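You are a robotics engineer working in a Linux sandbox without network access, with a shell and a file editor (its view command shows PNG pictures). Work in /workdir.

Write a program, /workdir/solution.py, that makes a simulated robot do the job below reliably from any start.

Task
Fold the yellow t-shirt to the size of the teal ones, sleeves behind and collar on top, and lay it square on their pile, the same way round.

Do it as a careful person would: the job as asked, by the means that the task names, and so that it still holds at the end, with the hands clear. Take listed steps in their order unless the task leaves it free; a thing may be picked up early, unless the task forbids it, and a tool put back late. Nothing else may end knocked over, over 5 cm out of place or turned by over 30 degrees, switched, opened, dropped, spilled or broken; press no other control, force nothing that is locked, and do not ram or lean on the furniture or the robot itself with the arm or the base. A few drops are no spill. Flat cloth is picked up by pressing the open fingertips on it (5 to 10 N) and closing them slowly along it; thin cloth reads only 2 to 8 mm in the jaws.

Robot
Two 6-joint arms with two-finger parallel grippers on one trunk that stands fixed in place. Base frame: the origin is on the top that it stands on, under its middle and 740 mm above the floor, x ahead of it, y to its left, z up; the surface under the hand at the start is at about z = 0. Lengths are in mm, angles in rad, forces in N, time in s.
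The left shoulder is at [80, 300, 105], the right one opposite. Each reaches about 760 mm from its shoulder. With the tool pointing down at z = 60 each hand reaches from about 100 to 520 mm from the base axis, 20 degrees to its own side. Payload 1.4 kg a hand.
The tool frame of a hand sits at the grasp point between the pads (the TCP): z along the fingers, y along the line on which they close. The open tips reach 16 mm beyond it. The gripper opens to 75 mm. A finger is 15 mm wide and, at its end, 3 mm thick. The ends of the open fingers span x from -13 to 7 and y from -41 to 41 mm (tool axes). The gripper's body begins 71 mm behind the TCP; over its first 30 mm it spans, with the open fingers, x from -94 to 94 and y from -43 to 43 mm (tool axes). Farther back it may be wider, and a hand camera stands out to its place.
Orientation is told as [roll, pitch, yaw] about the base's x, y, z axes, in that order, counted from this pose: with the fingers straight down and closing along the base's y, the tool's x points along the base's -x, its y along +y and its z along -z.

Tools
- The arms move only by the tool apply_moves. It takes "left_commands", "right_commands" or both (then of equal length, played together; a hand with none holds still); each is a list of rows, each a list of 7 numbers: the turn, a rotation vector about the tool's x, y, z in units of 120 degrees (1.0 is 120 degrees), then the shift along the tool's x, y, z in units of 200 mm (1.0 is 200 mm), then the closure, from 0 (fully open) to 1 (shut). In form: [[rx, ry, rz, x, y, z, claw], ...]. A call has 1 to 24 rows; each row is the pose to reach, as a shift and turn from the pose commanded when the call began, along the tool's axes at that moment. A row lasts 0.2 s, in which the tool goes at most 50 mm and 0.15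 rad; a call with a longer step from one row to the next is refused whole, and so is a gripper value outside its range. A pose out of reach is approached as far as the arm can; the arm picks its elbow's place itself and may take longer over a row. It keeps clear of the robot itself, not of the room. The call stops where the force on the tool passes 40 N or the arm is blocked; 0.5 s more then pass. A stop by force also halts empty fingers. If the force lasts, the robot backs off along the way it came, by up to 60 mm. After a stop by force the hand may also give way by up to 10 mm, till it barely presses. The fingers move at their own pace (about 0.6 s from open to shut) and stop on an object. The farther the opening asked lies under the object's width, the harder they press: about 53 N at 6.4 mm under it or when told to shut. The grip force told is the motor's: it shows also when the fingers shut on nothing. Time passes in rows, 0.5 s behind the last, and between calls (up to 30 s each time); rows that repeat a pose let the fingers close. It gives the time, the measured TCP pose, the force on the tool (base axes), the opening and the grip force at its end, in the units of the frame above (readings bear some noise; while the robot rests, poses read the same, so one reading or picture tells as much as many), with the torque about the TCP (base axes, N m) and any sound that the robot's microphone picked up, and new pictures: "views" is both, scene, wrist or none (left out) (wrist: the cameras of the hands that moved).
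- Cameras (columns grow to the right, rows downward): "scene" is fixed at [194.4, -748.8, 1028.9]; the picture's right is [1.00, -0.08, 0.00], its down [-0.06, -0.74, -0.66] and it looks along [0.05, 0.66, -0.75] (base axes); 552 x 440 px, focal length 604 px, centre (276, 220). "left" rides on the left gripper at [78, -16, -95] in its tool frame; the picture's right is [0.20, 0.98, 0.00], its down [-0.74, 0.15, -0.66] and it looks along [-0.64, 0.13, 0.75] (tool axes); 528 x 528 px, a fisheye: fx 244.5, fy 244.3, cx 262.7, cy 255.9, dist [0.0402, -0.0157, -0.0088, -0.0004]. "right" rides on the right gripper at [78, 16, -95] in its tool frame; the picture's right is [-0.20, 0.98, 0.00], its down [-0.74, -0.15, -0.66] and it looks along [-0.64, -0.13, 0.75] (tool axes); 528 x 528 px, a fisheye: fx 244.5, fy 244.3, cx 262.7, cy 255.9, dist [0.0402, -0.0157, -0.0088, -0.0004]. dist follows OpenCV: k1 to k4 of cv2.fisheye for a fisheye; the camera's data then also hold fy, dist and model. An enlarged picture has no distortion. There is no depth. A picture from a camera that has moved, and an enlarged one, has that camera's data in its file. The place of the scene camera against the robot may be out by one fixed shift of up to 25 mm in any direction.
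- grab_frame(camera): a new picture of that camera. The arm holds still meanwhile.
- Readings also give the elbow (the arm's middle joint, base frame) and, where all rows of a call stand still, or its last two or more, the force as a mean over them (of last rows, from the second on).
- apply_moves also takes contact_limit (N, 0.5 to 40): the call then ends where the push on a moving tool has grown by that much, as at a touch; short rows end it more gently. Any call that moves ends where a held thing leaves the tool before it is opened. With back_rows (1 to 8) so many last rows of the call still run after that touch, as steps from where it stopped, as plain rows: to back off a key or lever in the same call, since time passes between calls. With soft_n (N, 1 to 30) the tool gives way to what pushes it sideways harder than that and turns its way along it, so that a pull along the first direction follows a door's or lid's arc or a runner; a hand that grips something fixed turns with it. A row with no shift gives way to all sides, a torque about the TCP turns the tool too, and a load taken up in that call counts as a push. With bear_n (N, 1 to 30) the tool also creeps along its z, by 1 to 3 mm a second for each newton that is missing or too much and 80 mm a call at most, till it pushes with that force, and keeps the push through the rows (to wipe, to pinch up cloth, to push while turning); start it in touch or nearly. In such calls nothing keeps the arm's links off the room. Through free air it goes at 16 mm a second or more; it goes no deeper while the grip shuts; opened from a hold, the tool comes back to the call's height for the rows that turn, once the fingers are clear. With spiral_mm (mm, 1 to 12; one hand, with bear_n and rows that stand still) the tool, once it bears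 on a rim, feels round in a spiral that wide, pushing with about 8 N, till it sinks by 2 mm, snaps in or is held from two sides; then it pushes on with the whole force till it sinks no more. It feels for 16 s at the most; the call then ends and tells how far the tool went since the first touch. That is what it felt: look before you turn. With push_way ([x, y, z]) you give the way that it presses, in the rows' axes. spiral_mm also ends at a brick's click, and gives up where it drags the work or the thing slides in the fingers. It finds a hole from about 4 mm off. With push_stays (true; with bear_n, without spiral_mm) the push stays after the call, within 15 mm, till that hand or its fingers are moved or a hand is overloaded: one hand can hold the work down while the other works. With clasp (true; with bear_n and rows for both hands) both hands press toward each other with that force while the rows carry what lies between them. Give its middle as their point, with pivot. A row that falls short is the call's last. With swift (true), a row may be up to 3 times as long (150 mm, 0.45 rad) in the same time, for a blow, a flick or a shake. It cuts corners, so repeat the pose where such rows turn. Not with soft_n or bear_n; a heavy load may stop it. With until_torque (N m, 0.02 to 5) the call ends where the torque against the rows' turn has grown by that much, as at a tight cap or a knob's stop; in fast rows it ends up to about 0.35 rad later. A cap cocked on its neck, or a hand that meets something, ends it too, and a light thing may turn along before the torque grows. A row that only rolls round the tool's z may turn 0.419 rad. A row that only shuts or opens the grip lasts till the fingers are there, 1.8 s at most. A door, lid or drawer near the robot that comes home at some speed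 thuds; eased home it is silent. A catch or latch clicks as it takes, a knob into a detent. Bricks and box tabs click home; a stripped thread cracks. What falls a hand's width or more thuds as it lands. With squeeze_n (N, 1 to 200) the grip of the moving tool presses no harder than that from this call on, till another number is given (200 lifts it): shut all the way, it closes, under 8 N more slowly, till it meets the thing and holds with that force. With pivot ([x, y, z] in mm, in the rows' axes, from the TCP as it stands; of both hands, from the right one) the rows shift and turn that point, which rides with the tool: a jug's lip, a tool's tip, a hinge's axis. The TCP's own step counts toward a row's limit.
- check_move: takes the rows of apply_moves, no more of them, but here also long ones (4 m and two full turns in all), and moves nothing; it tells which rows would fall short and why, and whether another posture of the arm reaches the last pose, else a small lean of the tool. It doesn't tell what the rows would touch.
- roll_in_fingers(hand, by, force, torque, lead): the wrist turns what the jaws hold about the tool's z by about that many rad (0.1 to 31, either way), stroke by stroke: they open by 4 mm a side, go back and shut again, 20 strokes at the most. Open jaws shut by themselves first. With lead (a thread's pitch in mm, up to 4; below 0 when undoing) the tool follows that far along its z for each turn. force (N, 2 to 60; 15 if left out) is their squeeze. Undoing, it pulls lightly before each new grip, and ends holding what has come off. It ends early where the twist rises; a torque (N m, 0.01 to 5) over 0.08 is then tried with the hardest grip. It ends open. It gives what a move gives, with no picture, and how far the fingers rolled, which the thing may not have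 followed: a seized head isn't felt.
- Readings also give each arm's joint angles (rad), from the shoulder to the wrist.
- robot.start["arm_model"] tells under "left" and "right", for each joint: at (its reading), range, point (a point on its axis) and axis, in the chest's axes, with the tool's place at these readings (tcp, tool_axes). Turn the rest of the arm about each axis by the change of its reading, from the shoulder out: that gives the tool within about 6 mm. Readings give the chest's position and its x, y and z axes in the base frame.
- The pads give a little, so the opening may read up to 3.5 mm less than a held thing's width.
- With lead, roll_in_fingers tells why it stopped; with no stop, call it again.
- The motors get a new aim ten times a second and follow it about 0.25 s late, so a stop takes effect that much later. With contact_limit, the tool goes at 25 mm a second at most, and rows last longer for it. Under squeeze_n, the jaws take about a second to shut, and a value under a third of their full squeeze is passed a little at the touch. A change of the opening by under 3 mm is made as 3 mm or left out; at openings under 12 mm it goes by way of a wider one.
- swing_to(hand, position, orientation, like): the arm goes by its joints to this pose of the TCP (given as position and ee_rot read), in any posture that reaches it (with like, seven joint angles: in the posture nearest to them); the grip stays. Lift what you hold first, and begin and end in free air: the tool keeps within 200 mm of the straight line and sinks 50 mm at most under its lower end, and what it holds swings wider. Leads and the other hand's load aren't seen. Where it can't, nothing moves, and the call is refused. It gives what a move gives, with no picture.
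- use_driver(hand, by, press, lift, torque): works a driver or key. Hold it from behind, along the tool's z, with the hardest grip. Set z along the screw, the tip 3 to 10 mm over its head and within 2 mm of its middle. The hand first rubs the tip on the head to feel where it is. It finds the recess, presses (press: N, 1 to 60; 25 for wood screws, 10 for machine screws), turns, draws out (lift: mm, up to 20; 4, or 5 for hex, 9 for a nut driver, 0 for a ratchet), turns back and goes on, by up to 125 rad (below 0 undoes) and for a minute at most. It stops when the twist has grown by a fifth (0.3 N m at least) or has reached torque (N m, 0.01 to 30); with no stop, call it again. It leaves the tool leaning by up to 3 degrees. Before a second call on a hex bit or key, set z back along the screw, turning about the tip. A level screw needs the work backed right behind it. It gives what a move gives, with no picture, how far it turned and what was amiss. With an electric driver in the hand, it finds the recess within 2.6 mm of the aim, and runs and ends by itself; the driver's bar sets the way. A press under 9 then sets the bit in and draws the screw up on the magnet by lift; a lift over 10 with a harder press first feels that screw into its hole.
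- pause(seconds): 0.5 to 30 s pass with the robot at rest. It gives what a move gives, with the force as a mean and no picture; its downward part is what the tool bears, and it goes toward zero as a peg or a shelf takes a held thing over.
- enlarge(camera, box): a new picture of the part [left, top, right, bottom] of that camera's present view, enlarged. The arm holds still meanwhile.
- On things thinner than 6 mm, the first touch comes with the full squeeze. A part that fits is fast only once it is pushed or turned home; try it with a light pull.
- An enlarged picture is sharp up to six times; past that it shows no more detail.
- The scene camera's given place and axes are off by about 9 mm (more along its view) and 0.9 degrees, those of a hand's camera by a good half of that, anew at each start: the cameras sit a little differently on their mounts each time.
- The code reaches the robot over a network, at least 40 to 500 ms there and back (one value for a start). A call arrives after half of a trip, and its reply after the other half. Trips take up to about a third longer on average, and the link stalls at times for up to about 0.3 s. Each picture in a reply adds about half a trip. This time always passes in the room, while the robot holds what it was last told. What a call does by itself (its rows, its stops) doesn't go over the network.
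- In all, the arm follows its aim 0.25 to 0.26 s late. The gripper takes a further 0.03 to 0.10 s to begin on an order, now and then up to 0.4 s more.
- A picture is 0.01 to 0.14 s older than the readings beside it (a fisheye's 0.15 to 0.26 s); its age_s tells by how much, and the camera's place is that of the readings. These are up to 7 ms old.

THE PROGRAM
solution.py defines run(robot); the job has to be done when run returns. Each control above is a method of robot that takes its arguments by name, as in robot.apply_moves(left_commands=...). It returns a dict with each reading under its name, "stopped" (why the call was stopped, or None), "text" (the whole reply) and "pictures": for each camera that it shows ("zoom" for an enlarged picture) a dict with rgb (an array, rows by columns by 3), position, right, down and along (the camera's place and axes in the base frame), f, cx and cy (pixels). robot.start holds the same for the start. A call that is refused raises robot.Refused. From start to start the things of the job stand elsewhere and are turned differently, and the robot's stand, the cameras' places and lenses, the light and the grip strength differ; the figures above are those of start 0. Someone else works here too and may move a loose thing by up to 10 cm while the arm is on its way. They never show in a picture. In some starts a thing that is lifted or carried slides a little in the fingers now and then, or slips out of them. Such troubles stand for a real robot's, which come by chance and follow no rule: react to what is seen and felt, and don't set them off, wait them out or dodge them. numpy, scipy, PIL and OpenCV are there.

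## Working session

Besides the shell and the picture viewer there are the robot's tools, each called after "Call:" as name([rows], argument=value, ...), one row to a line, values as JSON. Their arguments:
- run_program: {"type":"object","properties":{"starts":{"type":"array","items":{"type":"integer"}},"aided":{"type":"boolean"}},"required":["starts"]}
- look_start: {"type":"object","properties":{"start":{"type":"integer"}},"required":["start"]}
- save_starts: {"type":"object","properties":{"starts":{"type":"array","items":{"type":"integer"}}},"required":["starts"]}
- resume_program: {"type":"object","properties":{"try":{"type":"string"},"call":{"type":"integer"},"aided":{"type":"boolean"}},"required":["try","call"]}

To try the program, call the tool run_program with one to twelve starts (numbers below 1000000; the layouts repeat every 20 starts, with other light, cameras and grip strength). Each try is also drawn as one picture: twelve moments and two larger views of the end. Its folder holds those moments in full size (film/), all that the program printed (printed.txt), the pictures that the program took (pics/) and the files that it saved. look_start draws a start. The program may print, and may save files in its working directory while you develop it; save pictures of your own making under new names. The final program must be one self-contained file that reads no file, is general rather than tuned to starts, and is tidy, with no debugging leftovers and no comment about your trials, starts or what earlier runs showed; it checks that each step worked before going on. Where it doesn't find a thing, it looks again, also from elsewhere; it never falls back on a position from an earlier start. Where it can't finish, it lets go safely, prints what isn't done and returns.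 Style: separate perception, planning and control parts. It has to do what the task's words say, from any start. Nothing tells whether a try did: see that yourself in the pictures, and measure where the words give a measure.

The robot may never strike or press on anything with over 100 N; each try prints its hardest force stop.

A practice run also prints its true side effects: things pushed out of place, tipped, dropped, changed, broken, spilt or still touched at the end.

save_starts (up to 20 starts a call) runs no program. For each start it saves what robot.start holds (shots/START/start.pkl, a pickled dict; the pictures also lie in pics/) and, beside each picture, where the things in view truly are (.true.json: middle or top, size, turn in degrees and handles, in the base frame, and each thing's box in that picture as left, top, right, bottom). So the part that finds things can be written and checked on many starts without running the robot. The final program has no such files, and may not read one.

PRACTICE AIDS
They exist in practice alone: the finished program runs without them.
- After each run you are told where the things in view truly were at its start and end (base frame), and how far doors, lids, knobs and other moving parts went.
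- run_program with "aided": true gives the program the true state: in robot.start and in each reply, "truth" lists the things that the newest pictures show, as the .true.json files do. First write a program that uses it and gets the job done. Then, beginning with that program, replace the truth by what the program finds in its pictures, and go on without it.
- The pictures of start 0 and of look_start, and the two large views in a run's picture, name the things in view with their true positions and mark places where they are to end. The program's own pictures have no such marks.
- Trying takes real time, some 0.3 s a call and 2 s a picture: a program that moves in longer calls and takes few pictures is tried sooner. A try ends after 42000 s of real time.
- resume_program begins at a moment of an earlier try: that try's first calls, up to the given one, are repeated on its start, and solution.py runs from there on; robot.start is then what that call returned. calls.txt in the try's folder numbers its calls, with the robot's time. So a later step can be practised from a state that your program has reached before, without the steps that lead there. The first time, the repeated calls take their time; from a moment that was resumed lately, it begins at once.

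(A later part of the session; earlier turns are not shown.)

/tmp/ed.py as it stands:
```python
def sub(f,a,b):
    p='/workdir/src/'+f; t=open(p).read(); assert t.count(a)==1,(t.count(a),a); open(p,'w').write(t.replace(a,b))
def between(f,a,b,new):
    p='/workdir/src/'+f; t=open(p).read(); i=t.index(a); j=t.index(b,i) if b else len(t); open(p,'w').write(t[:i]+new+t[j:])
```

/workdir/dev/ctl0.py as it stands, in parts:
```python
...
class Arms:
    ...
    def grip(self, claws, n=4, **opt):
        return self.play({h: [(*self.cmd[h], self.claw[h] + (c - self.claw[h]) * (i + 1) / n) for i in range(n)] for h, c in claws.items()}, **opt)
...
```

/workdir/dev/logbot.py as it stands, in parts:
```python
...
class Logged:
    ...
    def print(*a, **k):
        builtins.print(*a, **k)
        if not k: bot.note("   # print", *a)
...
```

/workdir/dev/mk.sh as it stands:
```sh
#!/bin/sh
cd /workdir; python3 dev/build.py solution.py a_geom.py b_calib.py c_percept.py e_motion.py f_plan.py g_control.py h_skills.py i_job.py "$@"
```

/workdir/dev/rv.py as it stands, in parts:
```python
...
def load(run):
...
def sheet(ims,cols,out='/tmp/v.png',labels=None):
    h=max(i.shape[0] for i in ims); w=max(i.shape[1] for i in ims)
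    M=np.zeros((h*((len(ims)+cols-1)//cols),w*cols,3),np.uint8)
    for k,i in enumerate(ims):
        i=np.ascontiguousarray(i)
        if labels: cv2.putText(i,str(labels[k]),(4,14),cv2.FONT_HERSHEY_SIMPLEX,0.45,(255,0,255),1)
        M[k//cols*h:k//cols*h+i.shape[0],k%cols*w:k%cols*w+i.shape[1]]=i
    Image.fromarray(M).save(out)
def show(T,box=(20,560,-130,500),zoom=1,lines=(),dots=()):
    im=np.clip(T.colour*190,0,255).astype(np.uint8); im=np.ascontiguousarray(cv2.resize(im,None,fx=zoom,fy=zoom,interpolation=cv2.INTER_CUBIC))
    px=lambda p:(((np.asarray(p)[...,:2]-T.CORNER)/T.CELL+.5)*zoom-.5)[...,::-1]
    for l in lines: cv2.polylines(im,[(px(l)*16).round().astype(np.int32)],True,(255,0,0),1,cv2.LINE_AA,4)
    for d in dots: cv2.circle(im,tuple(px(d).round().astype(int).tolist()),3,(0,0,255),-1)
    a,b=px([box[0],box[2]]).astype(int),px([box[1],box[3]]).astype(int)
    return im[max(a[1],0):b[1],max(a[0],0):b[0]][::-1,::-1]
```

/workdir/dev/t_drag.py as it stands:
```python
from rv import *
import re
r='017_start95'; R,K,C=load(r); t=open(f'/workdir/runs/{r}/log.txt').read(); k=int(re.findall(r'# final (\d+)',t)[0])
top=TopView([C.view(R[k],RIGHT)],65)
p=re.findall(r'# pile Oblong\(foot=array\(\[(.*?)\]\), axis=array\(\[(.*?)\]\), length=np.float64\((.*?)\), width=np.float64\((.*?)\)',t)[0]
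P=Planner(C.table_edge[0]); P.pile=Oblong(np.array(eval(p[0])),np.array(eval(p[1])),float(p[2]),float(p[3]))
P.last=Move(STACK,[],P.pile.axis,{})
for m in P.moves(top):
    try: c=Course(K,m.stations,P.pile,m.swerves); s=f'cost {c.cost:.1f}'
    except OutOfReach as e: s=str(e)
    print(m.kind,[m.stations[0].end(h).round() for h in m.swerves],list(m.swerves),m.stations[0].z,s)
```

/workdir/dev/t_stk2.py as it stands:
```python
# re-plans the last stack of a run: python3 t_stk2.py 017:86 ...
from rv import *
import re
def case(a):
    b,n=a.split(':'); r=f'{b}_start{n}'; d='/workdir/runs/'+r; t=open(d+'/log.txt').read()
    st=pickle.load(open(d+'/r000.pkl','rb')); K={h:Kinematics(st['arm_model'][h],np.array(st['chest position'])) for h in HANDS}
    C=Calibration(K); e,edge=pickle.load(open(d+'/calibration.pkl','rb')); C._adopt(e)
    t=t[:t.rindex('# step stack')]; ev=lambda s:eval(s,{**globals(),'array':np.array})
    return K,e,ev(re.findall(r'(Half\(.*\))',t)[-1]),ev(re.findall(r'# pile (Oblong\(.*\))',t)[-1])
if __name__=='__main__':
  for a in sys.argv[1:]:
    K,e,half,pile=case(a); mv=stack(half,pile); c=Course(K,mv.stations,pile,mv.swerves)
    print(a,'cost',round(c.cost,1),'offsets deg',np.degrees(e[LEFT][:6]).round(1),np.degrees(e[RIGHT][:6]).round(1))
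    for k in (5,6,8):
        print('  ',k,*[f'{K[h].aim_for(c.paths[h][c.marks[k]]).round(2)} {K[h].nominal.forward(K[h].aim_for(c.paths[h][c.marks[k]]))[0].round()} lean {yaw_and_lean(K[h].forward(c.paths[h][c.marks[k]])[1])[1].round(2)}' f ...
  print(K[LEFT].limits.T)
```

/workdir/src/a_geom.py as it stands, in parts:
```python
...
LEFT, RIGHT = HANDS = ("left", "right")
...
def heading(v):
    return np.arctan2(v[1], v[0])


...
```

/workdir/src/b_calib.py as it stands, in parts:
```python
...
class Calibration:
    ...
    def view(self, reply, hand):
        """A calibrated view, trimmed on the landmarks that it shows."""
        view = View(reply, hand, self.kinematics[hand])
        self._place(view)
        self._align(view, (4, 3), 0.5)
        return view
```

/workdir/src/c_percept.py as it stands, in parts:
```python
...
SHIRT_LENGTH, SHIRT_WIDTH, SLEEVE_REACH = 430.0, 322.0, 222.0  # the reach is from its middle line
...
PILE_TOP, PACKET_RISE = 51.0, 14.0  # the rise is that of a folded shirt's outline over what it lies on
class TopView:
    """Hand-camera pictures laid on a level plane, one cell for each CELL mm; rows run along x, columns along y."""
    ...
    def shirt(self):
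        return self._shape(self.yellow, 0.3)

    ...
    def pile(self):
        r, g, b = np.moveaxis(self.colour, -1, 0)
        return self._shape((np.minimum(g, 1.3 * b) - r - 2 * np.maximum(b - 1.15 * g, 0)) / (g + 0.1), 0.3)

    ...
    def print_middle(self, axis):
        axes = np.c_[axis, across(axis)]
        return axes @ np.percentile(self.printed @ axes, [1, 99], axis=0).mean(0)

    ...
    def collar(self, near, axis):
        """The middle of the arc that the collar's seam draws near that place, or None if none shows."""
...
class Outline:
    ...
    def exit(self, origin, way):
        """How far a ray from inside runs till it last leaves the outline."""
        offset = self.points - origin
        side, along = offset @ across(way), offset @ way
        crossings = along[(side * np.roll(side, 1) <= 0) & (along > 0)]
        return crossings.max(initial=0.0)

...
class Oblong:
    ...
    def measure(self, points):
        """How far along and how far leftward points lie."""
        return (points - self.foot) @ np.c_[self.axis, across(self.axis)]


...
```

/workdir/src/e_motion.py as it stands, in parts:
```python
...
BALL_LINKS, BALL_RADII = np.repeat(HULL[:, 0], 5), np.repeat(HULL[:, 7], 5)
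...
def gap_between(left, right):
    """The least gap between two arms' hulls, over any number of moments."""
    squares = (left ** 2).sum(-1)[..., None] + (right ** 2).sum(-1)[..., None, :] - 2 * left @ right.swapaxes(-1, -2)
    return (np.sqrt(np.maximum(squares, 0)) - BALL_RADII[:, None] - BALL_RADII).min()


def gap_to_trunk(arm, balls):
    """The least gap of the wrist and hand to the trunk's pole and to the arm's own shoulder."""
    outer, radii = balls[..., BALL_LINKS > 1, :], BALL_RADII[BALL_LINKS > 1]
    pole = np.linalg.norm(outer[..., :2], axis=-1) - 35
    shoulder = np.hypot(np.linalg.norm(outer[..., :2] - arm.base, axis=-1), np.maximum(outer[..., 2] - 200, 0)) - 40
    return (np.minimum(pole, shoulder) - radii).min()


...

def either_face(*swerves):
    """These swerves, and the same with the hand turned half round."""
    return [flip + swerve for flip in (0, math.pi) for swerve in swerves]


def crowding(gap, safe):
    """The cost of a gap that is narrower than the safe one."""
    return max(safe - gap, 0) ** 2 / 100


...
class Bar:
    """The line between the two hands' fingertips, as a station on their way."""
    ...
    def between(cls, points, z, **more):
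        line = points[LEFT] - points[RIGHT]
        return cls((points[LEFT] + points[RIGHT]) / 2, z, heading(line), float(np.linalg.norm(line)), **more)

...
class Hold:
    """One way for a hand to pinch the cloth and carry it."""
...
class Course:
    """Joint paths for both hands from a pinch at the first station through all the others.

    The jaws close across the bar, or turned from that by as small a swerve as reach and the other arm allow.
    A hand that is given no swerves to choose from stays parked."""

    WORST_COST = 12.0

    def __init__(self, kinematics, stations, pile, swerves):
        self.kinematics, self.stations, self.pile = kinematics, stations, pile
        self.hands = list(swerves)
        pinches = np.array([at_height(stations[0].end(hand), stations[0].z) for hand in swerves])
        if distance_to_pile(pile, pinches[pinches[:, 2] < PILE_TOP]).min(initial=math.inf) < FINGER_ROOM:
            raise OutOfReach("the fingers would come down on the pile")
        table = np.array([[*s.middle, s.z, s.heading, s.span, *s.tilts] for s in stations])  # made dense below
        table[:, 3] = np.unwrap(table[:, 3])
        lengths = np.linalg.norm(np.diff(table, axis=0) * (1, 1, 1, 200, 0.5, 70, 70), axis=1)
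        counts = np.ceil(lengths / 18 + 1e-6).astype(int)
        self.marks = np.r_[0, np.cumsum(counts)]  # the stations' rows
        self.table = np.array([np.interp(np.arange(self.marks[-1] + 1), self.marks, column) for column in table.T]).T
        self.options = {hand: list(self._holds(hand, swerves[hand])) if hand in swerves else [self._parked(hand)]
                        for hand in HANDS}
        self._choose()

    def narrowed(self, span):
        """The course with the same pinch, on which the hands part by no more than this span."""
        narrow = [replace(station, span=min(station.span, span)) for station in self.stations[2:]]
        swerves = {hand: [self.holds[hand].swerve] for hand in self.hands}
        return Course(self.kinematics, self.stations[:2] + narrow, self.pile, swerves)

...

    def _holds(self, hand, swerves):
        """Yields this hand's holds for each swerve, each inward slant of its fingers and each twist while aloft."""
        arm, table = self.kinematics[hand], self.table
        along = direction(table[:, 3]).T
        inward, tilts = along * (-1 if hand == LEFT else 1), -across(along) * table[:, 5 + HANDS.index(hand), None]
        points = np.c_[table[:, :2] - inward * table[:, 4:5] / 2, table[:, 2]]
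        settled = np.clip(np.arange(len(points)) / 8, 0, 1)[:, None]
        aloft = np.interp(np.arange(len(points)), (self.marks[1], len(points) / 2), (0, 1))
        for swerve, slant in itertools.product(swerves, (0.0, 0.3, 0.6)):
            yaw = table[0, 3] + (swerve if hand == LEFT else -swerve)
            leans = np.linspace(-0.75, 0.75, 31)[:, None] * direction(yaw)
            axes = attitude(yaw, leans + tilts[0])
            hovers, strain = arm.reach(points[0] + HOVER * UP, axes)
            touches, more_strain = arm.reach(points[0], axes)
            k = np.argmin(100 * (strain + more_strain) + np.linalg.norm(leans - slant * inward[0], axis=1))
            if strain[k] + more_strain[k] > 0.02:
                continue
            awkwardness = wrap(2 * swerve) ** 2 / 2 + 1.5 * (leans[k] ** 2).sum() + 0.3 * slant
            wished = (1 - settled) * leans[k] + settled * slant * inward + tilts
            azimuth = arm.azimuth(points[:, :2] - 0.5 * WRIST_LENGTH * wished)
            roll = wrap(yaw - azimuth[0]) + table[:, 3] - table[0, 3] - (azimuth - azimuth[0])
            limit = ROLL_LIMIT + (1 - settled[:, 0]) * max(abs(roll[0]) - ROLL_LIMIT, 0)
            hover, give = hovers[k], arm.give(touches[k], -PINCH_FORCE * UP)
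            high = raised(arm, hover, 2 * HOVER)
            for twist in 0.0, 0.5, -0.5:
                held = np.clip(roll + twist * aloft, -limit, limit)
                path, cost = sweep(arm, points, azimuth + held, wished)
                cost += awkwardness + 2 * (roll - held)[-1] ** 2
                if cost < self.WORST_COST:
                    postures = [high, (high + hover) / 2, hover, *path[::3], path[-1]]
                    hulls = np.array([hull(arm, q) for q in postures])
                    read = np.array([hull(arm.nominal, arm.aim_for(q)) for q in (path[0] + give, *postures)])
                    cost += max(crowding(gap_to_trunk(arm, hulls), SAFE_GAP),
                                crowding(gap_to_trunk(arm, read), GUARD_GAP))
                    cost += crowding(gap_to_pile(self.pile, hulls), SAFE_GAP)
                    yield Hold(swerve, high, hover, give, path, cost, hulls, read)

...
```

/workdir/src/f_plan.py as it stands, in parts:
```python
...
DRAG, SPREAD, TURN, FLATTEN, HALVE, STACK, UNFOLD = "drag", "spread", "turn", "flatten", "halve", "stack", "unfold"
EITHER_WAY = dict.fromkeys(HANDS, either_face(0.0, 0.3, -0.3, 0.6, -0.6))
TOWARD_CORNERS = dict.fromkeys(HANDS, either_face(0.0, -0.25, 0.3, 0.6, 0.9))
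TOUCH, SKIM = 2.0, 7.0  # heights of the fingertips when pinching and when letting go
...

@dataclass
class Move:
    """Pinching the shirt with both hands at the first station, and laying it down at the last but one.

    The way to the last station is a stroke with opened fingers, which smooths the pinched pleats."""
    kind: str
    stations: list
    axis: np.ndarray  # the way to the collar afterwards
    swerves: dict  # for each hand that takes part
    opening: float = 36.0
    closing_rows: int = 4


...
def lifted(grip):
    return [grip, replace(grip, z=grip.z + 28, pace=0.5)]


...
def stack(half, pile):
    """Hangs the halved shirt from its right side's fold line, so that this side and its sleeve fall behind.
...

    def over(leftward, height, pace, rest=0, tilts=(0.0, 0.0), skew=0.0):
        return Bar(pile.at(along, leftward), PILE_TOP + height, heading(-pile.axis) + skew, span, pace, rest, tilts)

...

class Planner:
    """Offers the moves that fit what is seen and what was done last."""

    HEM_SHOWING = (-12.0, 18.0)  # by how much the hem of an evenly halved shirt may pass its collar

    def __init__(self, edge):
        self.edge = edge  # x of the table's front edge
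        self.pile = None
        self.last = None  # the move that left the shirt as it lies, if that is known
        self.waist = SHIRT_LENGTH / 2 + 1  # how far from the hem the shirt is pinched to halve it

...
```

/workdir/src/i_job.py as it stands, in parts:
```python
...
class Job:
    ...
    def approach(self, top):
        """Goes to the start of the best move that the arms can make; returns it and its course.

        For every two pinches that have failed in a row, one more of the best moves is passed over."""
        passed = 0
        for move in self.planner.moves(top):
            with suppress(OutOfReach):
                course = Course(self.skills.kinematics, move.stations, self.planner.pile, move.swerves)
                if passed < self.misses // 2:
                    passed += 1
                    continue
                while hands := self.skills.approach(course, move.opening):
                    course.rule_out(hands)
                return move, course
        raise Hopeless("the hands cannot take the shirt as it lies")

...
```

```bash
cd /workdir/dev; cat > t_col.py <<'E'
# collar in the half view against the collar in the packet
from rv import *
import re
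ev=lambda s:eval(s,{**globals(),'array':np.array})
rows=[];ims=[];L=[]
for d in sorted(sum((glob.glob(f'/workdir/runs/{b}_start*') for b in sys.argv[1:]),[])):
    r=os.path.basename(d); t=open(d+'/log.txt').read(); R=None
    for m in re.finditer(r'# step stack.*?\n(.*?)# final (\d+)',t,re.S):
        body=m.group(1)
        if '# step' in body or 'Looking' in body: continue
        if R is None: R,K,C=load(r)
        k=int(m.group(2)); pile=ev(re.findall(r'# pile (Oblong\(.*\))',t[:m.start()])[-1]); j,hs=re.findall(r'# overview (\d+) .*(Half\(.*\))',t[:m.start()])[-1]; half=ev(hs)
        at=lambda k:R[max(j for j in R if j<=k)]
        top=TopView([C.view(at(k),RIGHT)],65); H=TopView([C.view(at(int(j)),h) for h in HANDS],3)
        if top.shirt is None or pile.at(pile.length/2)[1]>-160: continue
        c=H.collar(half.at(half.length-5),half.axis); hc=half.measure(c)-(half.length,0) if c is not None else np.full(2,np.nan); hp=half.measure(H.print_middle(half.axis))[1]
        P=pile.measure(top.shirt.points); N=pile.measure(pile.foot+top.shirt.normals)
        sides=np.array([[np.median(P[(N[:,1]*s>.7)&(abs(P[:,0]-a)<30),1]) for a in (45,160)] for s in (1,-1)])
        col=pile.measure(top.collar(pile.at(pile.length - 8), pile.axis))[1]; pr=pile.measure(top.print_middle(pile.axis))[1]
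        fold=[np.percentile(P[(N[:,0]<-.6)&(P[:,1]*s>35),0],30) for s in (1,-1)]
        ex=[H.shirt.exit(half.at(0.0,s*0.3*SHIRT_WIDTH),half.axis)-half.length for s in (1,-1)]
        row=[*hc,hp,math.degrees(heading(half.axis)),*ex,col-sides[1,1]-88,pr-sides[1,0]-88,sides[0,1]-col-88,sides[0,0]-pr-88,fold[0]-fold[1]]; rows.append(row)
        n=int(r.split('start')[1]); print(f'{r[1:3]}:{n:<3} L{n%20:<2}|',' '.join(f'{x:4.0f}' for x in row))
        ims.append(show(H,(180,560,-110,440),0.8,dots=[] if c is None else [c])); L.append(n)
print('half: collar along, lateral, print lateral, heading, exits l r | packet: collar-near, print-near, far-collar, far-print, fold skew'); A=np.array(rows); A=A[~np.isnan(A).any(1)]; print(A.mean(0).round(1),A.std(0).round(1)); print(np.corrcoef(A.T)[:6,6:].round(2)); sheet(ims[-20:],5,labels=L[-20:]); np.save('/tmp/col.npy',A)
E
python3 t_col.py 016 017 018 2>/dev/null
```

```text
16:72  L12|   -7    1    7  -19    6    7    3   -1    6    4   -9
16:73  L13|   -8   -6   -0  -19    1    0   -3   -4    9   -1   -4
16:74  L14|   -8   -3   -1  -20    4    5   -1   -5   -8   -4   -7
16:75  L15|  -10   -3   -2  -18   -1    1   -7   -2    8    1   -1
16:76  L16|   -7   -9   -1  -17   13   12   -9   -1   16   -4   -1
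16:77  L17|   -8   -1   -3  -21   -5   -4   -3   -2    5    2   -7
16:78  L18|   -7    3    4  -19   12    6   11   -2  -17   -9  -10
16:79  L19|   -8    3    4  -20   -2   -2    6    7   -8  -13   -5
16:80  L0 |   -7    1    3  -17   15   15  -18  -10   19  -14   -2
16:81  L1 |   -6   -5    3  -17   -5   -2   -2   -2    6   -0   -6
16:82  L2 |   -6   -1    5  -19    4    8    9    7    4   -8   -4
16:83  L3 |   -8   -1    3  -19    3   -0    0    1   -2    1  -10
17:84  L4 |   -8   -3   -0  -18    5    4   -8   -8   17   10   -4
17:85  L5 |   -9   -4   -0  -19    3   -4   -5   -5   12    0   -1
17:86  L6 |  -11   -8   -1  -21   10   13   10   -4   -1    5  -17
17:87  L7 |   -9   -4    3  -20    4   -2   -7   -4   26   -3   -6
17:88  L8 |   -7   -9   -0  -17    9    7  -10   -4   12   -3    0
17:89  L9 |   -8   -1    0  -21    4   -1    7   -5   -9   -4   -8
17:89  L9 |   -7   -6    2  -17    6    6  -12   -6    9   15   -5
17:90  L10|   -9   -1    1  -20   -1    2    7   -5  -29  -13  -12
17:90  L10|   -7    3    6  -20   -8   -5   20    5  -29  -19  -10
17:91  L11|   -8   -1   -0  -19    4    7    5    4  -16  -14   -9
17:92  L12|   -9    8    2  -18   15    9   -8   -3    5   -1    1
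18:104 L4 |   -8   -1    0  -19   -1    1   -6   -0   18   10   -5
18:105 L5 |   -9   -1   -2  -22   -1   -8    8   -4  -13   -7   -6
18:106 L6 |   -9   -1    4  -20    3    3   10    1    2    5  -13
18:107 L7 |   -8   -3   -1  -18    3    6  -12   -2    6   -7   -0
18:108 L8 |   -9    3    1  -21    2   -4    4    4    2    3   -6
18:109 L9 |   -8   -6   -0  -17   13   13   -8   -5   12   -1   -5
18:110 L10|   -8    0    4  -20   13   11   10   -3  -29  -10  -16
18:111 L11|   -8   -1   -1  -19    5   -1   10   -4  -26   -9  -15
18:115 L15|   -8   -1    1  -19    3   -1   10   -1   -1    7  -10
18:130 L10|   -8    0    5  -20   11   10   16   -4  -24   -3  -18
18:131 L11|   -9    6    2  -19    9   -0    9    6  -16  -10   -8
18:150 L10|   -8    3    4  -20   12   10    8    3  -24  -18   -8
18:150 L10|  -10   -1   -2  -21    7   11    7   -5  -12   -2  -12
half: collar along, lateral, print lateral, heading, exits l r | packet: collar-near, print-near, far-collar, far-print, fold skew
[ -8.2  -1.4   1.4 -19.2   4.9   3.7   1.4  -1.8  -1.9  -3.2  -7.2] [ 1.   3.8  2.5  1.5  5.9  6.   9.   4.1 15.2  7.8  4.9]
[[-0.11  0.14  0.09 -0.17  0.25]
 [ 0.42  0.45 -0.47 -0.4  -0.13]
 [ 0.35  0.38 -0.21 -0.23 -0.24]
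 [-0.65 -0.19  0.51  0.17  0.57]
 [-0.19 -0.3   0.05 -0.07 -0.02]
 [-0.2  -0.26  0.05 -0.06 -0.08]]
```

View /tmp/v.png

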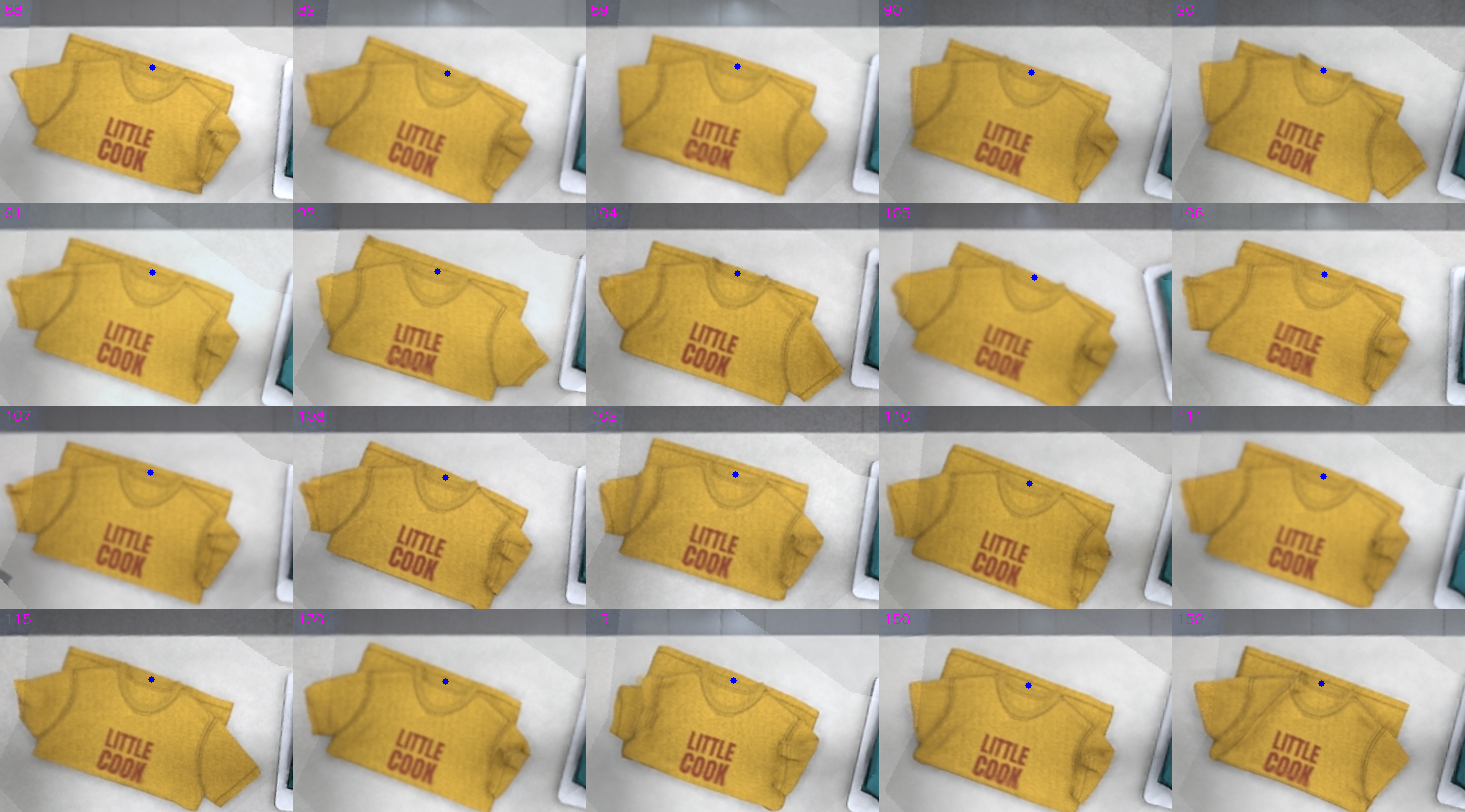

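```bash
cd /workdir/dev; cat > t_stk5.py <<'E'
from t_stk2 import *
import inspect
src=open('/workdir/src/e_motion.py').read()
src=src.replace("yield Hold(swerve, high, hover, give, path, cost, hulls, read)","H=Hold(swerve, high, hover, give, path, cost, hulls, read); H.tag=(round(swerve,1),slant,twist,round(float(np.abs(roll+twist*aloft-held).max()),2)); yield H")
import t_stk2; exec(src,t_stk2.__dict__); Course=t_stk2.Course
if __name__=='__main__':
  for a in sys.argv[1:]:
    K,e,half,pile=case(a); mv=stack(half,pile); c=Course(K,mv.stations,pile,mv.swerves); l,r=c.holds[LEFT],c.holds[RIGHT]
    g=[gap_between(x,y) for x,y in zip(l.read_hulls[1:],r.read_hulls[1:])]; k=int(np.argmin(g))
    t=open('/workdir/runs/%s_start%s/log.txt'%tuple(a.split(':'))).read(); lg=re.findall(r'# step stack (cost \S+ gap \S+)',t)[-1]
    print(a,f'L{int(a[4:])%20} cost {c.cost:.1f} gap {gap_between(l.hulls,r.hulls):.0f}/{min(g):.0f} at {np.interp((k-3)*3,c.marks,np.arange(len(c.marks))):.1f}',l.tag,r.tag,f'{l.cost:.1f} {r.cost:.1f} | log',lg)
E
python3 t_stk5.py 016:{72..83} 018:{104..111} 018:115 018:130 018:131 018:150
```

```text
016:72 L12 cost 2.5 gap 29/21 at 8.3 (3.1, 0.6, 0.5, 0.05) (0.0, 0.6, 0.0, 0.01) 1.4 0.2 | log cost 7.2 gap 28/19
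016:73 L13 cost 1.6 gap 31/29 at 8.3 (3.4, 0.6, -0.5, 0.67) (0.0, 0.3, 0.0, 0.0) 1.0 0.2 | log cost 1.6 gap 32/32
016:74 L14 cost 1.5 gap 40/34 at 0.0 (3.1, 0.6, -0.5, 0.75) (0.0, 0.3, -0.5, 0.0) 0.8 0.7 | log cost 1.6 gap 39/37
016:75 L15 cost 1.6 gap 43/35 at 0.0 (3.1, 0.6, 0.5, 0.0) (0.0, 0.6, 0.0, 0.02) 1.3 0.2 | log cost 1.9 gap 30/29
016:76 L16 cost 1.6 gap 43/40 at 0.0 (3.1, 0.6, 0.5, 0.0) (0.0, 0.6, 0.0, 0.03) 1.3 0.2 | log cost 2.2 gap 28/23
016:77 L17 cost 1.6 gap 43/43 at 0.0 (3.1, 0.6, 0.5, 0.0) (0.0, 0.6, 0.0, 0.0) 1.3 0.3 | log cost 1.2 gap 50/49
016:78 L18 cost 1.5 gap 51/40 at 0.0 (3.4, 0.6, 0.0, 0.09) (0.0, 0.6, 0.0, 0.0) 0.9 0.5 | log cost 1.4 gap 51/40
016:79 L19 cost 2.2 gap 34/32 at 0.0 (2.8, 0.6, 0.5, 0.0) (0.0, 0.3, 0.0, 0.0) 1.8 0.1 | log cost 2.0 gap 28/36
016:80 L0 cost 1.5 gap 42/44 at 6.1 (3.1, 0.6, -0.5, 0.88) (0.0, 0.6, 0.0, 0.02) 1.1 0.4 | log cost 1.4 gap 39/41
016:81 L1 cost 3.9 gap 34/37 at 0.0 (3.1, 0.6, -0.5, 0.9) (0.0, 0.6, 0.0, 0.03) 3.5 0.2 | log cost 7.3 gap 13/19
016:82 L2 cost 1.9 gap 32/35 at 6.1 (3.1, 0.6, -0.5, 0.98) (0.0, 0.6, 0.0, 0.02) 1.3 0.2 | log cost 9.0 gap 11/31
016:83 L3 cost 1.3 gap 43/43 at 0.0 (3.1, 0.6, -0.5, 0.89) (0.0, 0.6, 0.0, 0.01) 1.1 0.2 | log cost 3.3 gap 23/24
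018:104 L4 cost 2.0 gap 35/25 at 8.3 (3.1, 0.6, -0.5, 1.06) (0.0, 0.6, 0.0, 0.0) 1.5 0.2 | log cost 3.2 gap 24/26
018:105 L5 cost 1.1 gap 42/36 at 0.0 (3.1, 0.6, 0.0, 0.21) (-0.2, 0.3, 0.0, 0.03) 0.9 0.2 | log cost 1.1 gap 43/48
018:106 L6 cost 1.7 gap 44/26 at 0.0 (3.1, 0.6, -0.5, 0.96) (0.0, 0.6, 0.0, 0.0) 1.3 0.2 | log cost 1.7 gap 31/27
018:107 L7 cost 1.6 gap 35/40 at 0.0 (3.1, 0.6, -0.5, 0.98) (0.0, 0.6, 0.0, 0.02) 1.3 0.2 | log cost 6.0 gap 16/21
018:108 L8 cost 1.7 gap 33/44 at 6.0 (3.1, 0.6, -0.5, 0.99) (0.0, 0.6, 0.0, 0.0) 1.2 0.2 | log cost 7.2 gap 13/23
018:109 L9 cost 1.7 gap 39/36 at 7.7 (3.1, 0.6, -0.5, 1.05) (0.0, 0.6, 0.0, 0.02) 1.4 0.2 | log cost 1.7 gap 38/35
018:110 L10 cost 7.3 gap 16/7 at 8.0 (3.4, 0.6, 0.5, 0.0) (0.0, 0.3, -0.5, 0.0) 1.4 0.8 | log cost 7.0 gap 17/8
018:111 L11 cost 7.2 gap 15/11 at 8.0 (3.4, 0.6, 0.5, 0.0) (0.0, 0.3, -0.5, 0.0) 1.4 0.7 | log cost 7.1 gap 16/11
018:115 L15 cost 1.2 gap 37/40 at 0.0 (3.4, 0.6, -0.5, 0.68) (0.0, 0.6, 0.0, 0.0) 1.0 0.3 | log cost 1.3 gap 36/40
018:130 L10 cost 7.3 gap 17/8 at 8.0 (3.4, 0.6, 0.5, 0.0) (0.0, 0.3, -0.5, 0.0) 1.4 0.8 | log cost 7.0 gap 17/8
018:131 L11 cost 8.1 gap 14/8 at 8.0 (3.4, 0.6, 0.5, 0.0) (0.0, 0.3, -0.5, 0.0) 1.4 0.7 | log cost 8.7 gap 12/7
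018:150 L10 cost 6.2 gap 18/14 at 7.9 (3.4, 0.6, 0.5, 0.0) (0.0, 0.3, -0.5, 0.0) 1.4 0.8 | log cost 6.1 gap 18/13
```

```bash
cd /workdir/dev; cat > t_stk6.py <<'E'
from t_stk5 import *
for a in sys.argv[1:]:
    K,e,half,pile=case(a); mv=stack(half,pile); c=Course(K,mv.stations,pile,mv.swerves)
    for h in HANDS: print(h,[(o.tag[:3],round(o.cost,1),round(gap_to_trunk(K[h],o.read_hulls))) for o in c.options[h]])
    out=[]
    for l,r in itertools.product(*c.options.values()):
        if l.cost+r.cost>9: continue
        D=np.linalg.norm(l.read_hulls[:,:,None]-r.read_hulls[:,None],axis=-1)-BALL_RADII[:,None]-BALL_RADII; k,i,j=np.unravel_index(D.argmin(),D.shape)
        g=gap_between(l.hulls,r.hulls); st=np.interp((np.arange(len(D))-4)*3,c.marks,np.arange(len(c.marks)))
        out.append((l.cost+r.cost+max(crowding(g,38),crowding(D.min(),30)),f'{l.tag[:3]} {r.tag[:3]} gap {g:.0f}/{D.min():.0f} at {st[k]:.1f} rods {i//5} {j//5} by station',[round(D[np.abs(st-s)<=.5].min()) for s in range(4,10)]))
    for o in sorted(out)[:12]: print(round(o[0],1),*o[1:])
E
python3 t_stk6.py 018:110 | cut -c1-900
```

```text
left [((3.1, 0.0, 0.0), np.float64(6.0), 70), ((3.1, 0.0, 0.5), np.float64(0.7), 73), ((3.1, 0.0, -0.5), np.float64(6.0), 67), ((3.1, 0.3, 0.0), np.float64(8.3), 41), ((3.1, 0.3, 0.5), np.float64(1.0), 46), ((3.1, 0.3, -0.5), np.float64(8.3), 37), ((3.1, 0.6, 0.0), np.float64(9.2), 22), ((3.1, 0.6, 0.5), np.float64(1.7), 25), ((3.1, 0.6, -0.5), np.float64(10.3), 20), ((3.4, 0.0, 0.0), np.float64(5.7), 91), ((3.4, 0.0, 0.5), np.float64(11.1), 96), ((3.4, 0.0, -0.5), np.float64(5.7), 86), ((3.4, 0.3, 0.0), np.float64(8.0), 61), ((3.4, 0.3, 0.5), np.float64(6.6), 69), ((3.4, 0.3, -0.5), np.float64(8.0), 54), ((3.4, 0.6, 0.0), np.float64(7.9), 33), ((3.4, 0.6, 0.5), np.float64(1.4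), 42), ((3.4, 0.6, -0.5), np.float64(8.0), 26), ((2.8, 0.0, 0.0), np.float64(7.0), 58), ((2.8, 0.0, 0.5), np.float64(7.0), 59), ((2.8, 0.0, -0.5), np.float64(7.0), 57), ((2.8, 0.3, 0.0), np.float64(9.4), 34), ((2.8
right [((0.0, 0.0, 0.0), np.float64(0.0), 60), ((0.0, 0.0, 0.5), np.float64(0.5), 39), ((0.0, 0.0, -0.5), np.float64(0.6), 41), ((0.0, 0.3, 0.0), np.float64(0.3), 60), ((0.0, 0.3, 0.5), np.float64(0.8), 35), ((0.0, 0.3, -0.5), np.float64(0.8), 45), ((-0.2, 0.0, 0.0), np.float64(0.1), 55), ((-0.2, 0.0, 0.5), np.float64(0.6), 34), ((-0.2, 0.0, -0.5), np.float64(0.6), 51), ((-0.2, 0.3, 0.0), np.float64(0.2), 60), ((-0.2, 0.3, 0.5), np.float64(1.8), 20), ((-0.2, 0.3, -0.5), np.float64(0.7), 53)]
7.3 (3.4, 0.6, 0.5) (0.0, 0.3, -0.5) gap 16/7 at 8.0 rods 2 3 by station [94, 40, 34, 22, 7, 28]
8.7 (3.1, 0.6, 0.5) (0.0, 0.3, -0.5) gap 13/5 at 8.0 rods 2 3 by station [84, 40, 27, 15, 5, 34]
11.8 (3.4, 0.6, 0.5) (-0.2, 0.3, -0.5) gap 8/-1 at 8.0 rods 2 3 by station [97, 42, 35, 19, -1, 19]
13.7 (3.1, 0.6, 0.5) (-0.2, 0.3, -0.5) gap 5/-4 at 8.0 rods 2 3 by station [85, 42, 25, 20, -4, 25]
14.1 (3.1, 0.6, 0.5) (0.0, 0.0, -0.5) gap 4/3 at 7.6 rods 1 3 by station [84, 37, 33, 7, 3, 17]
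14.8 (3.4, 0.6, 0.0) (0.0, 0.3, -0.5) gap 13/5 at 8.0 rods 2 3 by station [86, 42, 31, 12, 5, 34]
15.0 (3.4, 0.6, -0.5) (0.0, 0.3, -0.5) gap 13/5 at 8.0 rods 2 3 by station [90, 42, 31, 12, 5, 34]
15.0 (3.4, 0.6, 0.5) (0.0, 0.0, -0.5) gap 2/-1 at 7.6 rods 9 9 by station [92, 31, 36, 13, -1, 9]
19.1 (3.1, 0.3, 0.5) (0.0, 0.3, -0.5) gap -1/-12 at 8.0 rods 2 3 by station [57, 30, 25, 5, -12, 13]
19.6 (3.1, 0.6, 0.5) (-0.2, 0.0, -0.5) gap -4/-4 at 8.0 rods 9 9 by station [86, 31, 14, -1, -4, -3]
19.9 (3.4, 0.6, 0.0) (-0.2, 0.3, -0.5) gap 5/-4 at 8.0 rods 2 3 by station [86, 42, 28, 21, -4, 25]
20.0 (3.4, 0.6, -0.5) (-0.2, 0.3, -0.5) gap 5/-4 at 8.0 rods 2 3 by station [90, 42, 28, 21, -4, 25]
```

```bash
cd /workdir/dev; cat > t_stk7.py <<'E'
from t_stk5 import *
for a in sys.argv[1:]:
    K,e,half,pile=case(a); s=f'{a} L{int(a[4:])%20:<2}'
    for rt in (0.0,-0.1):
        mv=stack(half,pile); S=mv.stations; S[-3].tilts=(0.15,rt/2); S[-2].tilts=(0.3,rt); S[-1].tilts=(0.3,rt-0.2)
        c=Course(K,S,pile,mv.swerves); l,r=c.holds[LEFT],c.holds[RIGHT]
        g=[gap_between(x,y) for x,y in zip(l.read_hulls[1:],r.read_hulls[1:])]; k=int(np.argmin(g))
        s+=f' | {c.cost:.1f} {gap_between(l.hulls,r.hulls):.0f}/{min(g):.0f} at {np.interp((k-3)*3,c.marks,np.arange(len(c.marks))):.1f} {l.tag[:3]} {r.tag[:3]}'
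    print(s)
E
python3 t_stk7.py 016:{72,73,74,79,81} 018:{104,105,107,109,110,111,130,131}
```

```text
016:72 L12 | 2.5 29/26 at 6.0 (3.1, 0.6, 0.5) (0.0, 0.6, 0.0) | 2.5 29/26 at 6.0 (3.1, 0.6, 0.5) (0.0, 0.6, 0.0)
016:73 L13 | 1.5 32/32 at 0.0 (3.4, 0.6, -0.5) (0.0, 0.3, 0.0) | 1.5 32/32 at 0.0 (3.4, 0.6, -0.5) (0.0, 0.3, 0.0)
016:74 L14 | 1.4 37/34 at 0.0 (3.1, 0.6, 0.5) (0.0, 0.3, 0.0) | 1.4 40/34 at 0.0 (3.1, 0.6, 0.5) (0.0, 0.3, 0.0)
016:79 L19 | 2.2 34/32 at 0.0 (2.8, 0.6, 0.5) (0.0, 0.3, 0.0) | 2.2 34/32 at 0.0 (2.8, 0.6, 0.5) (0.0, 0.3, 0.0)
016:81 L1  | 3.9 34/37 at 0.0 (3.1, 0.6, -0.5) (0.0, 0.6, 0.0) | 3.9 34/37 at 0.0 (3.1, 0.6, -0.5) (0.0, 0.6, 0.0)
018:104 L4  | 1.7 43/39 at 6.4 (3.1, 0.6, -0.5) (0.0, 0.6, 0.0) | 1.7 43/40 at 6.4 (3.1, 0.6, -0.5) (0.0, 0.6, 0.0)
018:105 L5  | 1.1 43/36 at 0.0 (3.1, 0.6, 0.0) (-0.2, 0.3, 0.0) | 1.1 43/36 at 0.0 (3.1, 0.6, 0.0) (-0.2, 0.3, 0.0)
018:107 L7  | 1.6 35/40 at 0.0 (3.1, 0.6, -0.5) (0.0, 0.6, 0.0) | 1.6 35/40 at 0.0 (3.1, 0.6, -0.5) (0.0, 0.6, 0.0)
018:109 L9  | 1.7 43/44 at 0.0 (3.1, 0.6, -0.5) (0.0, 0.6, 0.0) | 1.7 43/44 at 0.0 (3.1, 0.6, -0.5) (0.0, 0.6, 0.0)
018:110 L10 | 3.3 27/23 at 7.6 (3.4, 0.6, 0.5) (0.0, 0.3, -0.5) | 2.6 28/23 at 7.6 (3.4, 0.6, 0.5) (-0.2, 0.3, 0.0)
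018:111 L11 | 2.6 31/26 at 7.6 (3.4, 0.6, 0.5) (0.0, 0.3, -0.5) | 2.1 37/30 at 7.6 (3.4, 0.6, 0.5) (0.0, 0.3, -0.5)
018:130 L10 | 2.8 30/24 at 7.6 (3.4, 0.6, 0.5) (0.0, 0.3, -0.5) | 2.4 30/23 at 0.0 (3.4, 0.6, 0.5) (-0.2, 0.3, 0.0)
018:131 L11 | 2.9 29/23 at 7.6 (3.4, 0.6, 0.5) (0.0, 0.3, -0.5) | 2.1 29/27 at 0.0 (3.4, 0.6, -0.5) (0.0, 0.3, 0.0)
```

```bash
cd /workdir; python3 - <<'E'
exec(open('/tmp/ed.py').read())
sub('e_motion.py','''def either_face(*swerves):
    """These swerves, and the same with the hand turned half round."""
    return [flip + swerve for flip in (0, math.pi) for swerve in swerves]
''','''@dataclass
class Leeway:
    """By how much a hand may be turned from square to the bar when it pinches, and further while it carries."""
    swerves: tuple
    twists: tuple = (0.0, 0.5, -0.5)

    @classmethod
    def either_face(cls, *swerves, **more):
        """With these swerves, and the same with the hand turned half round."""
        return cls(tuple(flip + swerve for flip in (0, math.pi) for swerve in swerves), **more)
''')
sub('e_motion.py','A hand that is given no swerves to choose from stays parked.','A hand that is given no leeway stays parked.')
sub('e_motion.py','def __init__(self, kinematics, stations, pile, swerves):','def __init__(self, kinematics, stations, pile, leeways):')
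sub('e_motion.py','self.hands = list(swerves)','self.hands = list(leeways)')
sub('e_motion.py','stations[0].z) for hand in swerves])','stations[0].z) for hand in leeways])')
sub('e_motion.py','list(self._holds(hand, swerves[hand])) if hand in swerves else','list(self._holds(hand, leeways[hand])) if hand in leeways else')
sub('e_motion.py','''        swerves = {hand: [self.holds[hand].swerve] for hand in self.hands}
        return Course(self.kinematics, self.stations[:2] + narrow, self.pile, swerves)''','''        leeways = {hand: Leeway((self.holds[hand].swerve,)) for hand in self.hands}
        return Course(self.kinematics, self.stations[:2] + narrow, self.pile, leeways)''')
sub('e_motion.py','def _holds(self, hand, swerves):','def _holds(self, hand, leeway):')
sub('e_motion.py','itertools.product(swerves, (0.0, 0.3, 0.6))','itertools.product(leeway.swerves, (0.0, 0.3, 0.6))')
sub('e_motion.py','for twist in 0.0, 0.5, -0.5:','for twist in leeway.twists:')
sub('f_plan.py','HANDS, either_face(0.0, 0.3, -0.3, 0.6','HANDS, Leeway.either_face(0.0, 0.3, -0.3, 0.6')
sub('f_plan.py','HANDS, either_face(0.0, -0.25','HANDS, Leeway.either_face(0.0, -0.25')
sub('f_plan.py','swerves: dict  # for each','leeways: dict  # for each')
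sub('i_job.py','move.swerves','move.leeways')
between('f_plan.py','    def over(leftward','class Planner','''    def over(leftward, height, pace, rest=0, back=0.0):
        """A station over the pile; back is the share of the way back that lies behind."""
        middle = pile.at(along + 6 * (1 - back), leftward)
        return Bar(middle, PILE_TOP + height, heading(-pile.axis) + 0.07 * back, span, pace, rest,
                   (0.3 * back, -0.1 * back))

    stations = [*lifted(grip), Bar(grip.middle + (30, 20), 170, grip.heading - 0.2, span),
                Bar((330, 110), hang + 10, 1.9, span, 1.0, 1), Bar((330, 40), hang + PILE_TOP, 0.8, span, 1.0),
                over(far - (hang - width) - 50, hang, 0.8, 3), over(far, width, 0.5, 1),
                over((far + near) / 2, width / 2 + 5, 0.5, back=0.5), over(near, SKIM + 8, 0.5, 1, back=1.0),
                over(near - 45, SKIM + 13, 0.3, back=1.0)]
    leeways = {LEFT: Leeway.either_face(0.0, 0.3, -0.3), RIGHT: Leeway.either_face(0.0, -0.2, twists=(0.0,))}
    return Move(STACK, stations, pile.axis, leeways, opening=48.0, closing_rows=6)


''')
E
cd dev; sed -i 's/mv.swerves/mv.leeways/g; s/m.swerves/m.leeways/g' t_stk*.py t_drag.py; python3 t_stk5.py 016:{72..83} 018:{104..111} 018:130 018:131 018:150
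```

```text
016:72 L12 cost 2.5 gap 29/30 at 6.0 (3.1, 0.6, -0.5, 1.05) (0.0, 0.6, 0.0, 0.01) 1.4 0.2 | log cost 7.2 gap 28/19
016:73 L13 cost 1.5 gap 32/32 at 0.0 (3.4, 0.6, -0.5, 0.67) (0.0, 0.3, 0.0, 0.0) 1.0 0.2 | log cost 1.6 gap 32/32
016:74 L14 cost 1.3 gap 33/34 at 0.0 (3.1, 0.6, -0.5, 0.75) (0.0, 0.3, 0.0, 0.0) 0.8 0.2 | log cost 1.6 gap 39/37
016:75 L15 cost 1.5 gap 43/35 at 0.0 (3.1, 0.6, -0.5, 0.98) (0.0, 0.6, 0.0, 0.02) 1.3 0.2 | log cost 1.9 gap 30/29
016:76 L16 cost 1.5 gap 43/40 at 0.0 (3.1, 0.6, -0.5, 0.97) (0.0, 0.6, 0.0, 0.03) 1.3 0.2 | log cost 2.2 gap 28/23
016:77 L17 cost 1.2 gap 49/49 at 0.0 (3.4, 0.6, -0.5, 0.63) (0.0, 0.6, 0.0, 0.0) 0.9 0.3 | log cost 1.2 gap 50/49
016:78 L18 cost 1.2 gap 35/30 at 0.0 (3.4, 0.6, -0.5, 0.59) (-0.2, 0.3, 0.0, 0.06) 0.9 0.2 | log cost 1.4 gap 51/40
016:79 L19 cost 1.6 gap 38/37 at 0.0 (3.1, 0.6, -0.5, 0.63) (0.0, 0.3, 0.0, 0.0) 1.4 0.1 | log cost 2.0 gap 28/36
016:80 L0 cost 2.2 gap 27/29 at 0.0 (3.4, 0.6, 0.0, 0.08) (0.0, 0.3, 0.0, 0.01) 0.9 0.2 | log cost 1.4 gap 39/41
016:81 L1 cost 1.6 gap 34/37 at 0.0 (3.1, 0.6, 0.5, 0.0) (0.0, 0.3, 0.0, 0.02) 1.3 0.1 | log cost 7.3 gap 13/19
016:82 L2 cost 3.9 gap 32/41 at 5.8 (3.1, 0.6, 0.5, 0.0) (0.0, 0.6, 0.0, 0.02) 3.3 0.2 | log cost 9.0 gap 11/31
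016:83 L3 cost 1.4 gap 43/43 at 0.0 (3.1, 0.6, -0.5, 0.89) (0.0, 0.6, 0.0, 0.01) 1.1 0.2 | log cost 3.3 gap 23/24
018:104 L4 cost 1.7 gap 43/37 at 9.0 (3.1, 0.6, 0.5, 0.06) (0.0, 0.6, 0.0, 0.0) 1.5 0.2 | log cost 3.2 gap 24/26
018:105 L5 cost 1.1 gap 43/48 at 0.0 (3.4, 0.6, 0.0, 0.0) (0.0, 0.3, 0.0, 0.0) 0.9 0.2 | log cost 1.1 gap 43/48
018:106 L6 cost 1.7 gap 44/26 at 0.0 (3.1, 0.6, -0.5, 0.96) (0.0, 0.6, 0.0, 0.0) 1.3 0.2 | log cost 1.7 gap 31/27
018:107 L7 cost 1.6 gap 35/40 at 0.0 (3.1, 0.6, 0.5, 0.0) (0.0, 0.6, 0.0, 0.02) 1.3 0.2 | log cost 6.0 gap 16/21
018:108 L8 cost 1.7 gap 33/44 at 6.0 (3.1, 0.6, -0.5, 0.99) (0.0, 0.6, 0.0, 0.0) 1.2 0.2 | log cost 7.2 gap 13/23
018:109 L9 cost 1.7 gap 43/44 at 0.0 (3.1, 0.6, -0.5, 1.05) (0.0, 0.6, 0.0, 0.02) 1.4 0.2 | log cost 1.7 gap 38/35
018:110 L10 cost 4.7 gap 21/12 at 9.0 (3.4, 0.6, 0.0, 0.31) (0.0, 0.3, 0.0, 0.0) 1.1 0.3 | log cost 7.0 gap 17/8
018:111 L11 cost 4.4 gap 20/15 at 9.0 (3.4, 0.6, -0.5, 0.79) (0.0, 0.3, 0.0, 0.0) 1.1 0.2 | log cost 7.1 gap 16/11
018:130 L10 cost 4.7 gap 22/12 at 9.0 (3.4, 0.6, -0.5, 0.81) (0.0, 0.3, 0.0, 0.0) 1.1 0.3 | log cost 7.0 gap 17/8
018:131 L11 cost 5.3 gap 19/13 at 9.0 (3.1, 0.6, 0.5, 0.09) (0.0, 0.3, 0.0, 0.0) 1.4 0.2 | log cost 8.7 gap 12/7
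018:150 L10 cost 5.5 gap 21/11 at 9.0 (3.4, 0.6, 0.0, 0.31) (0.0, 0.3, 0.0, 0.0) 1.7 0.3 | log cost 6.1 gap 18/13
```

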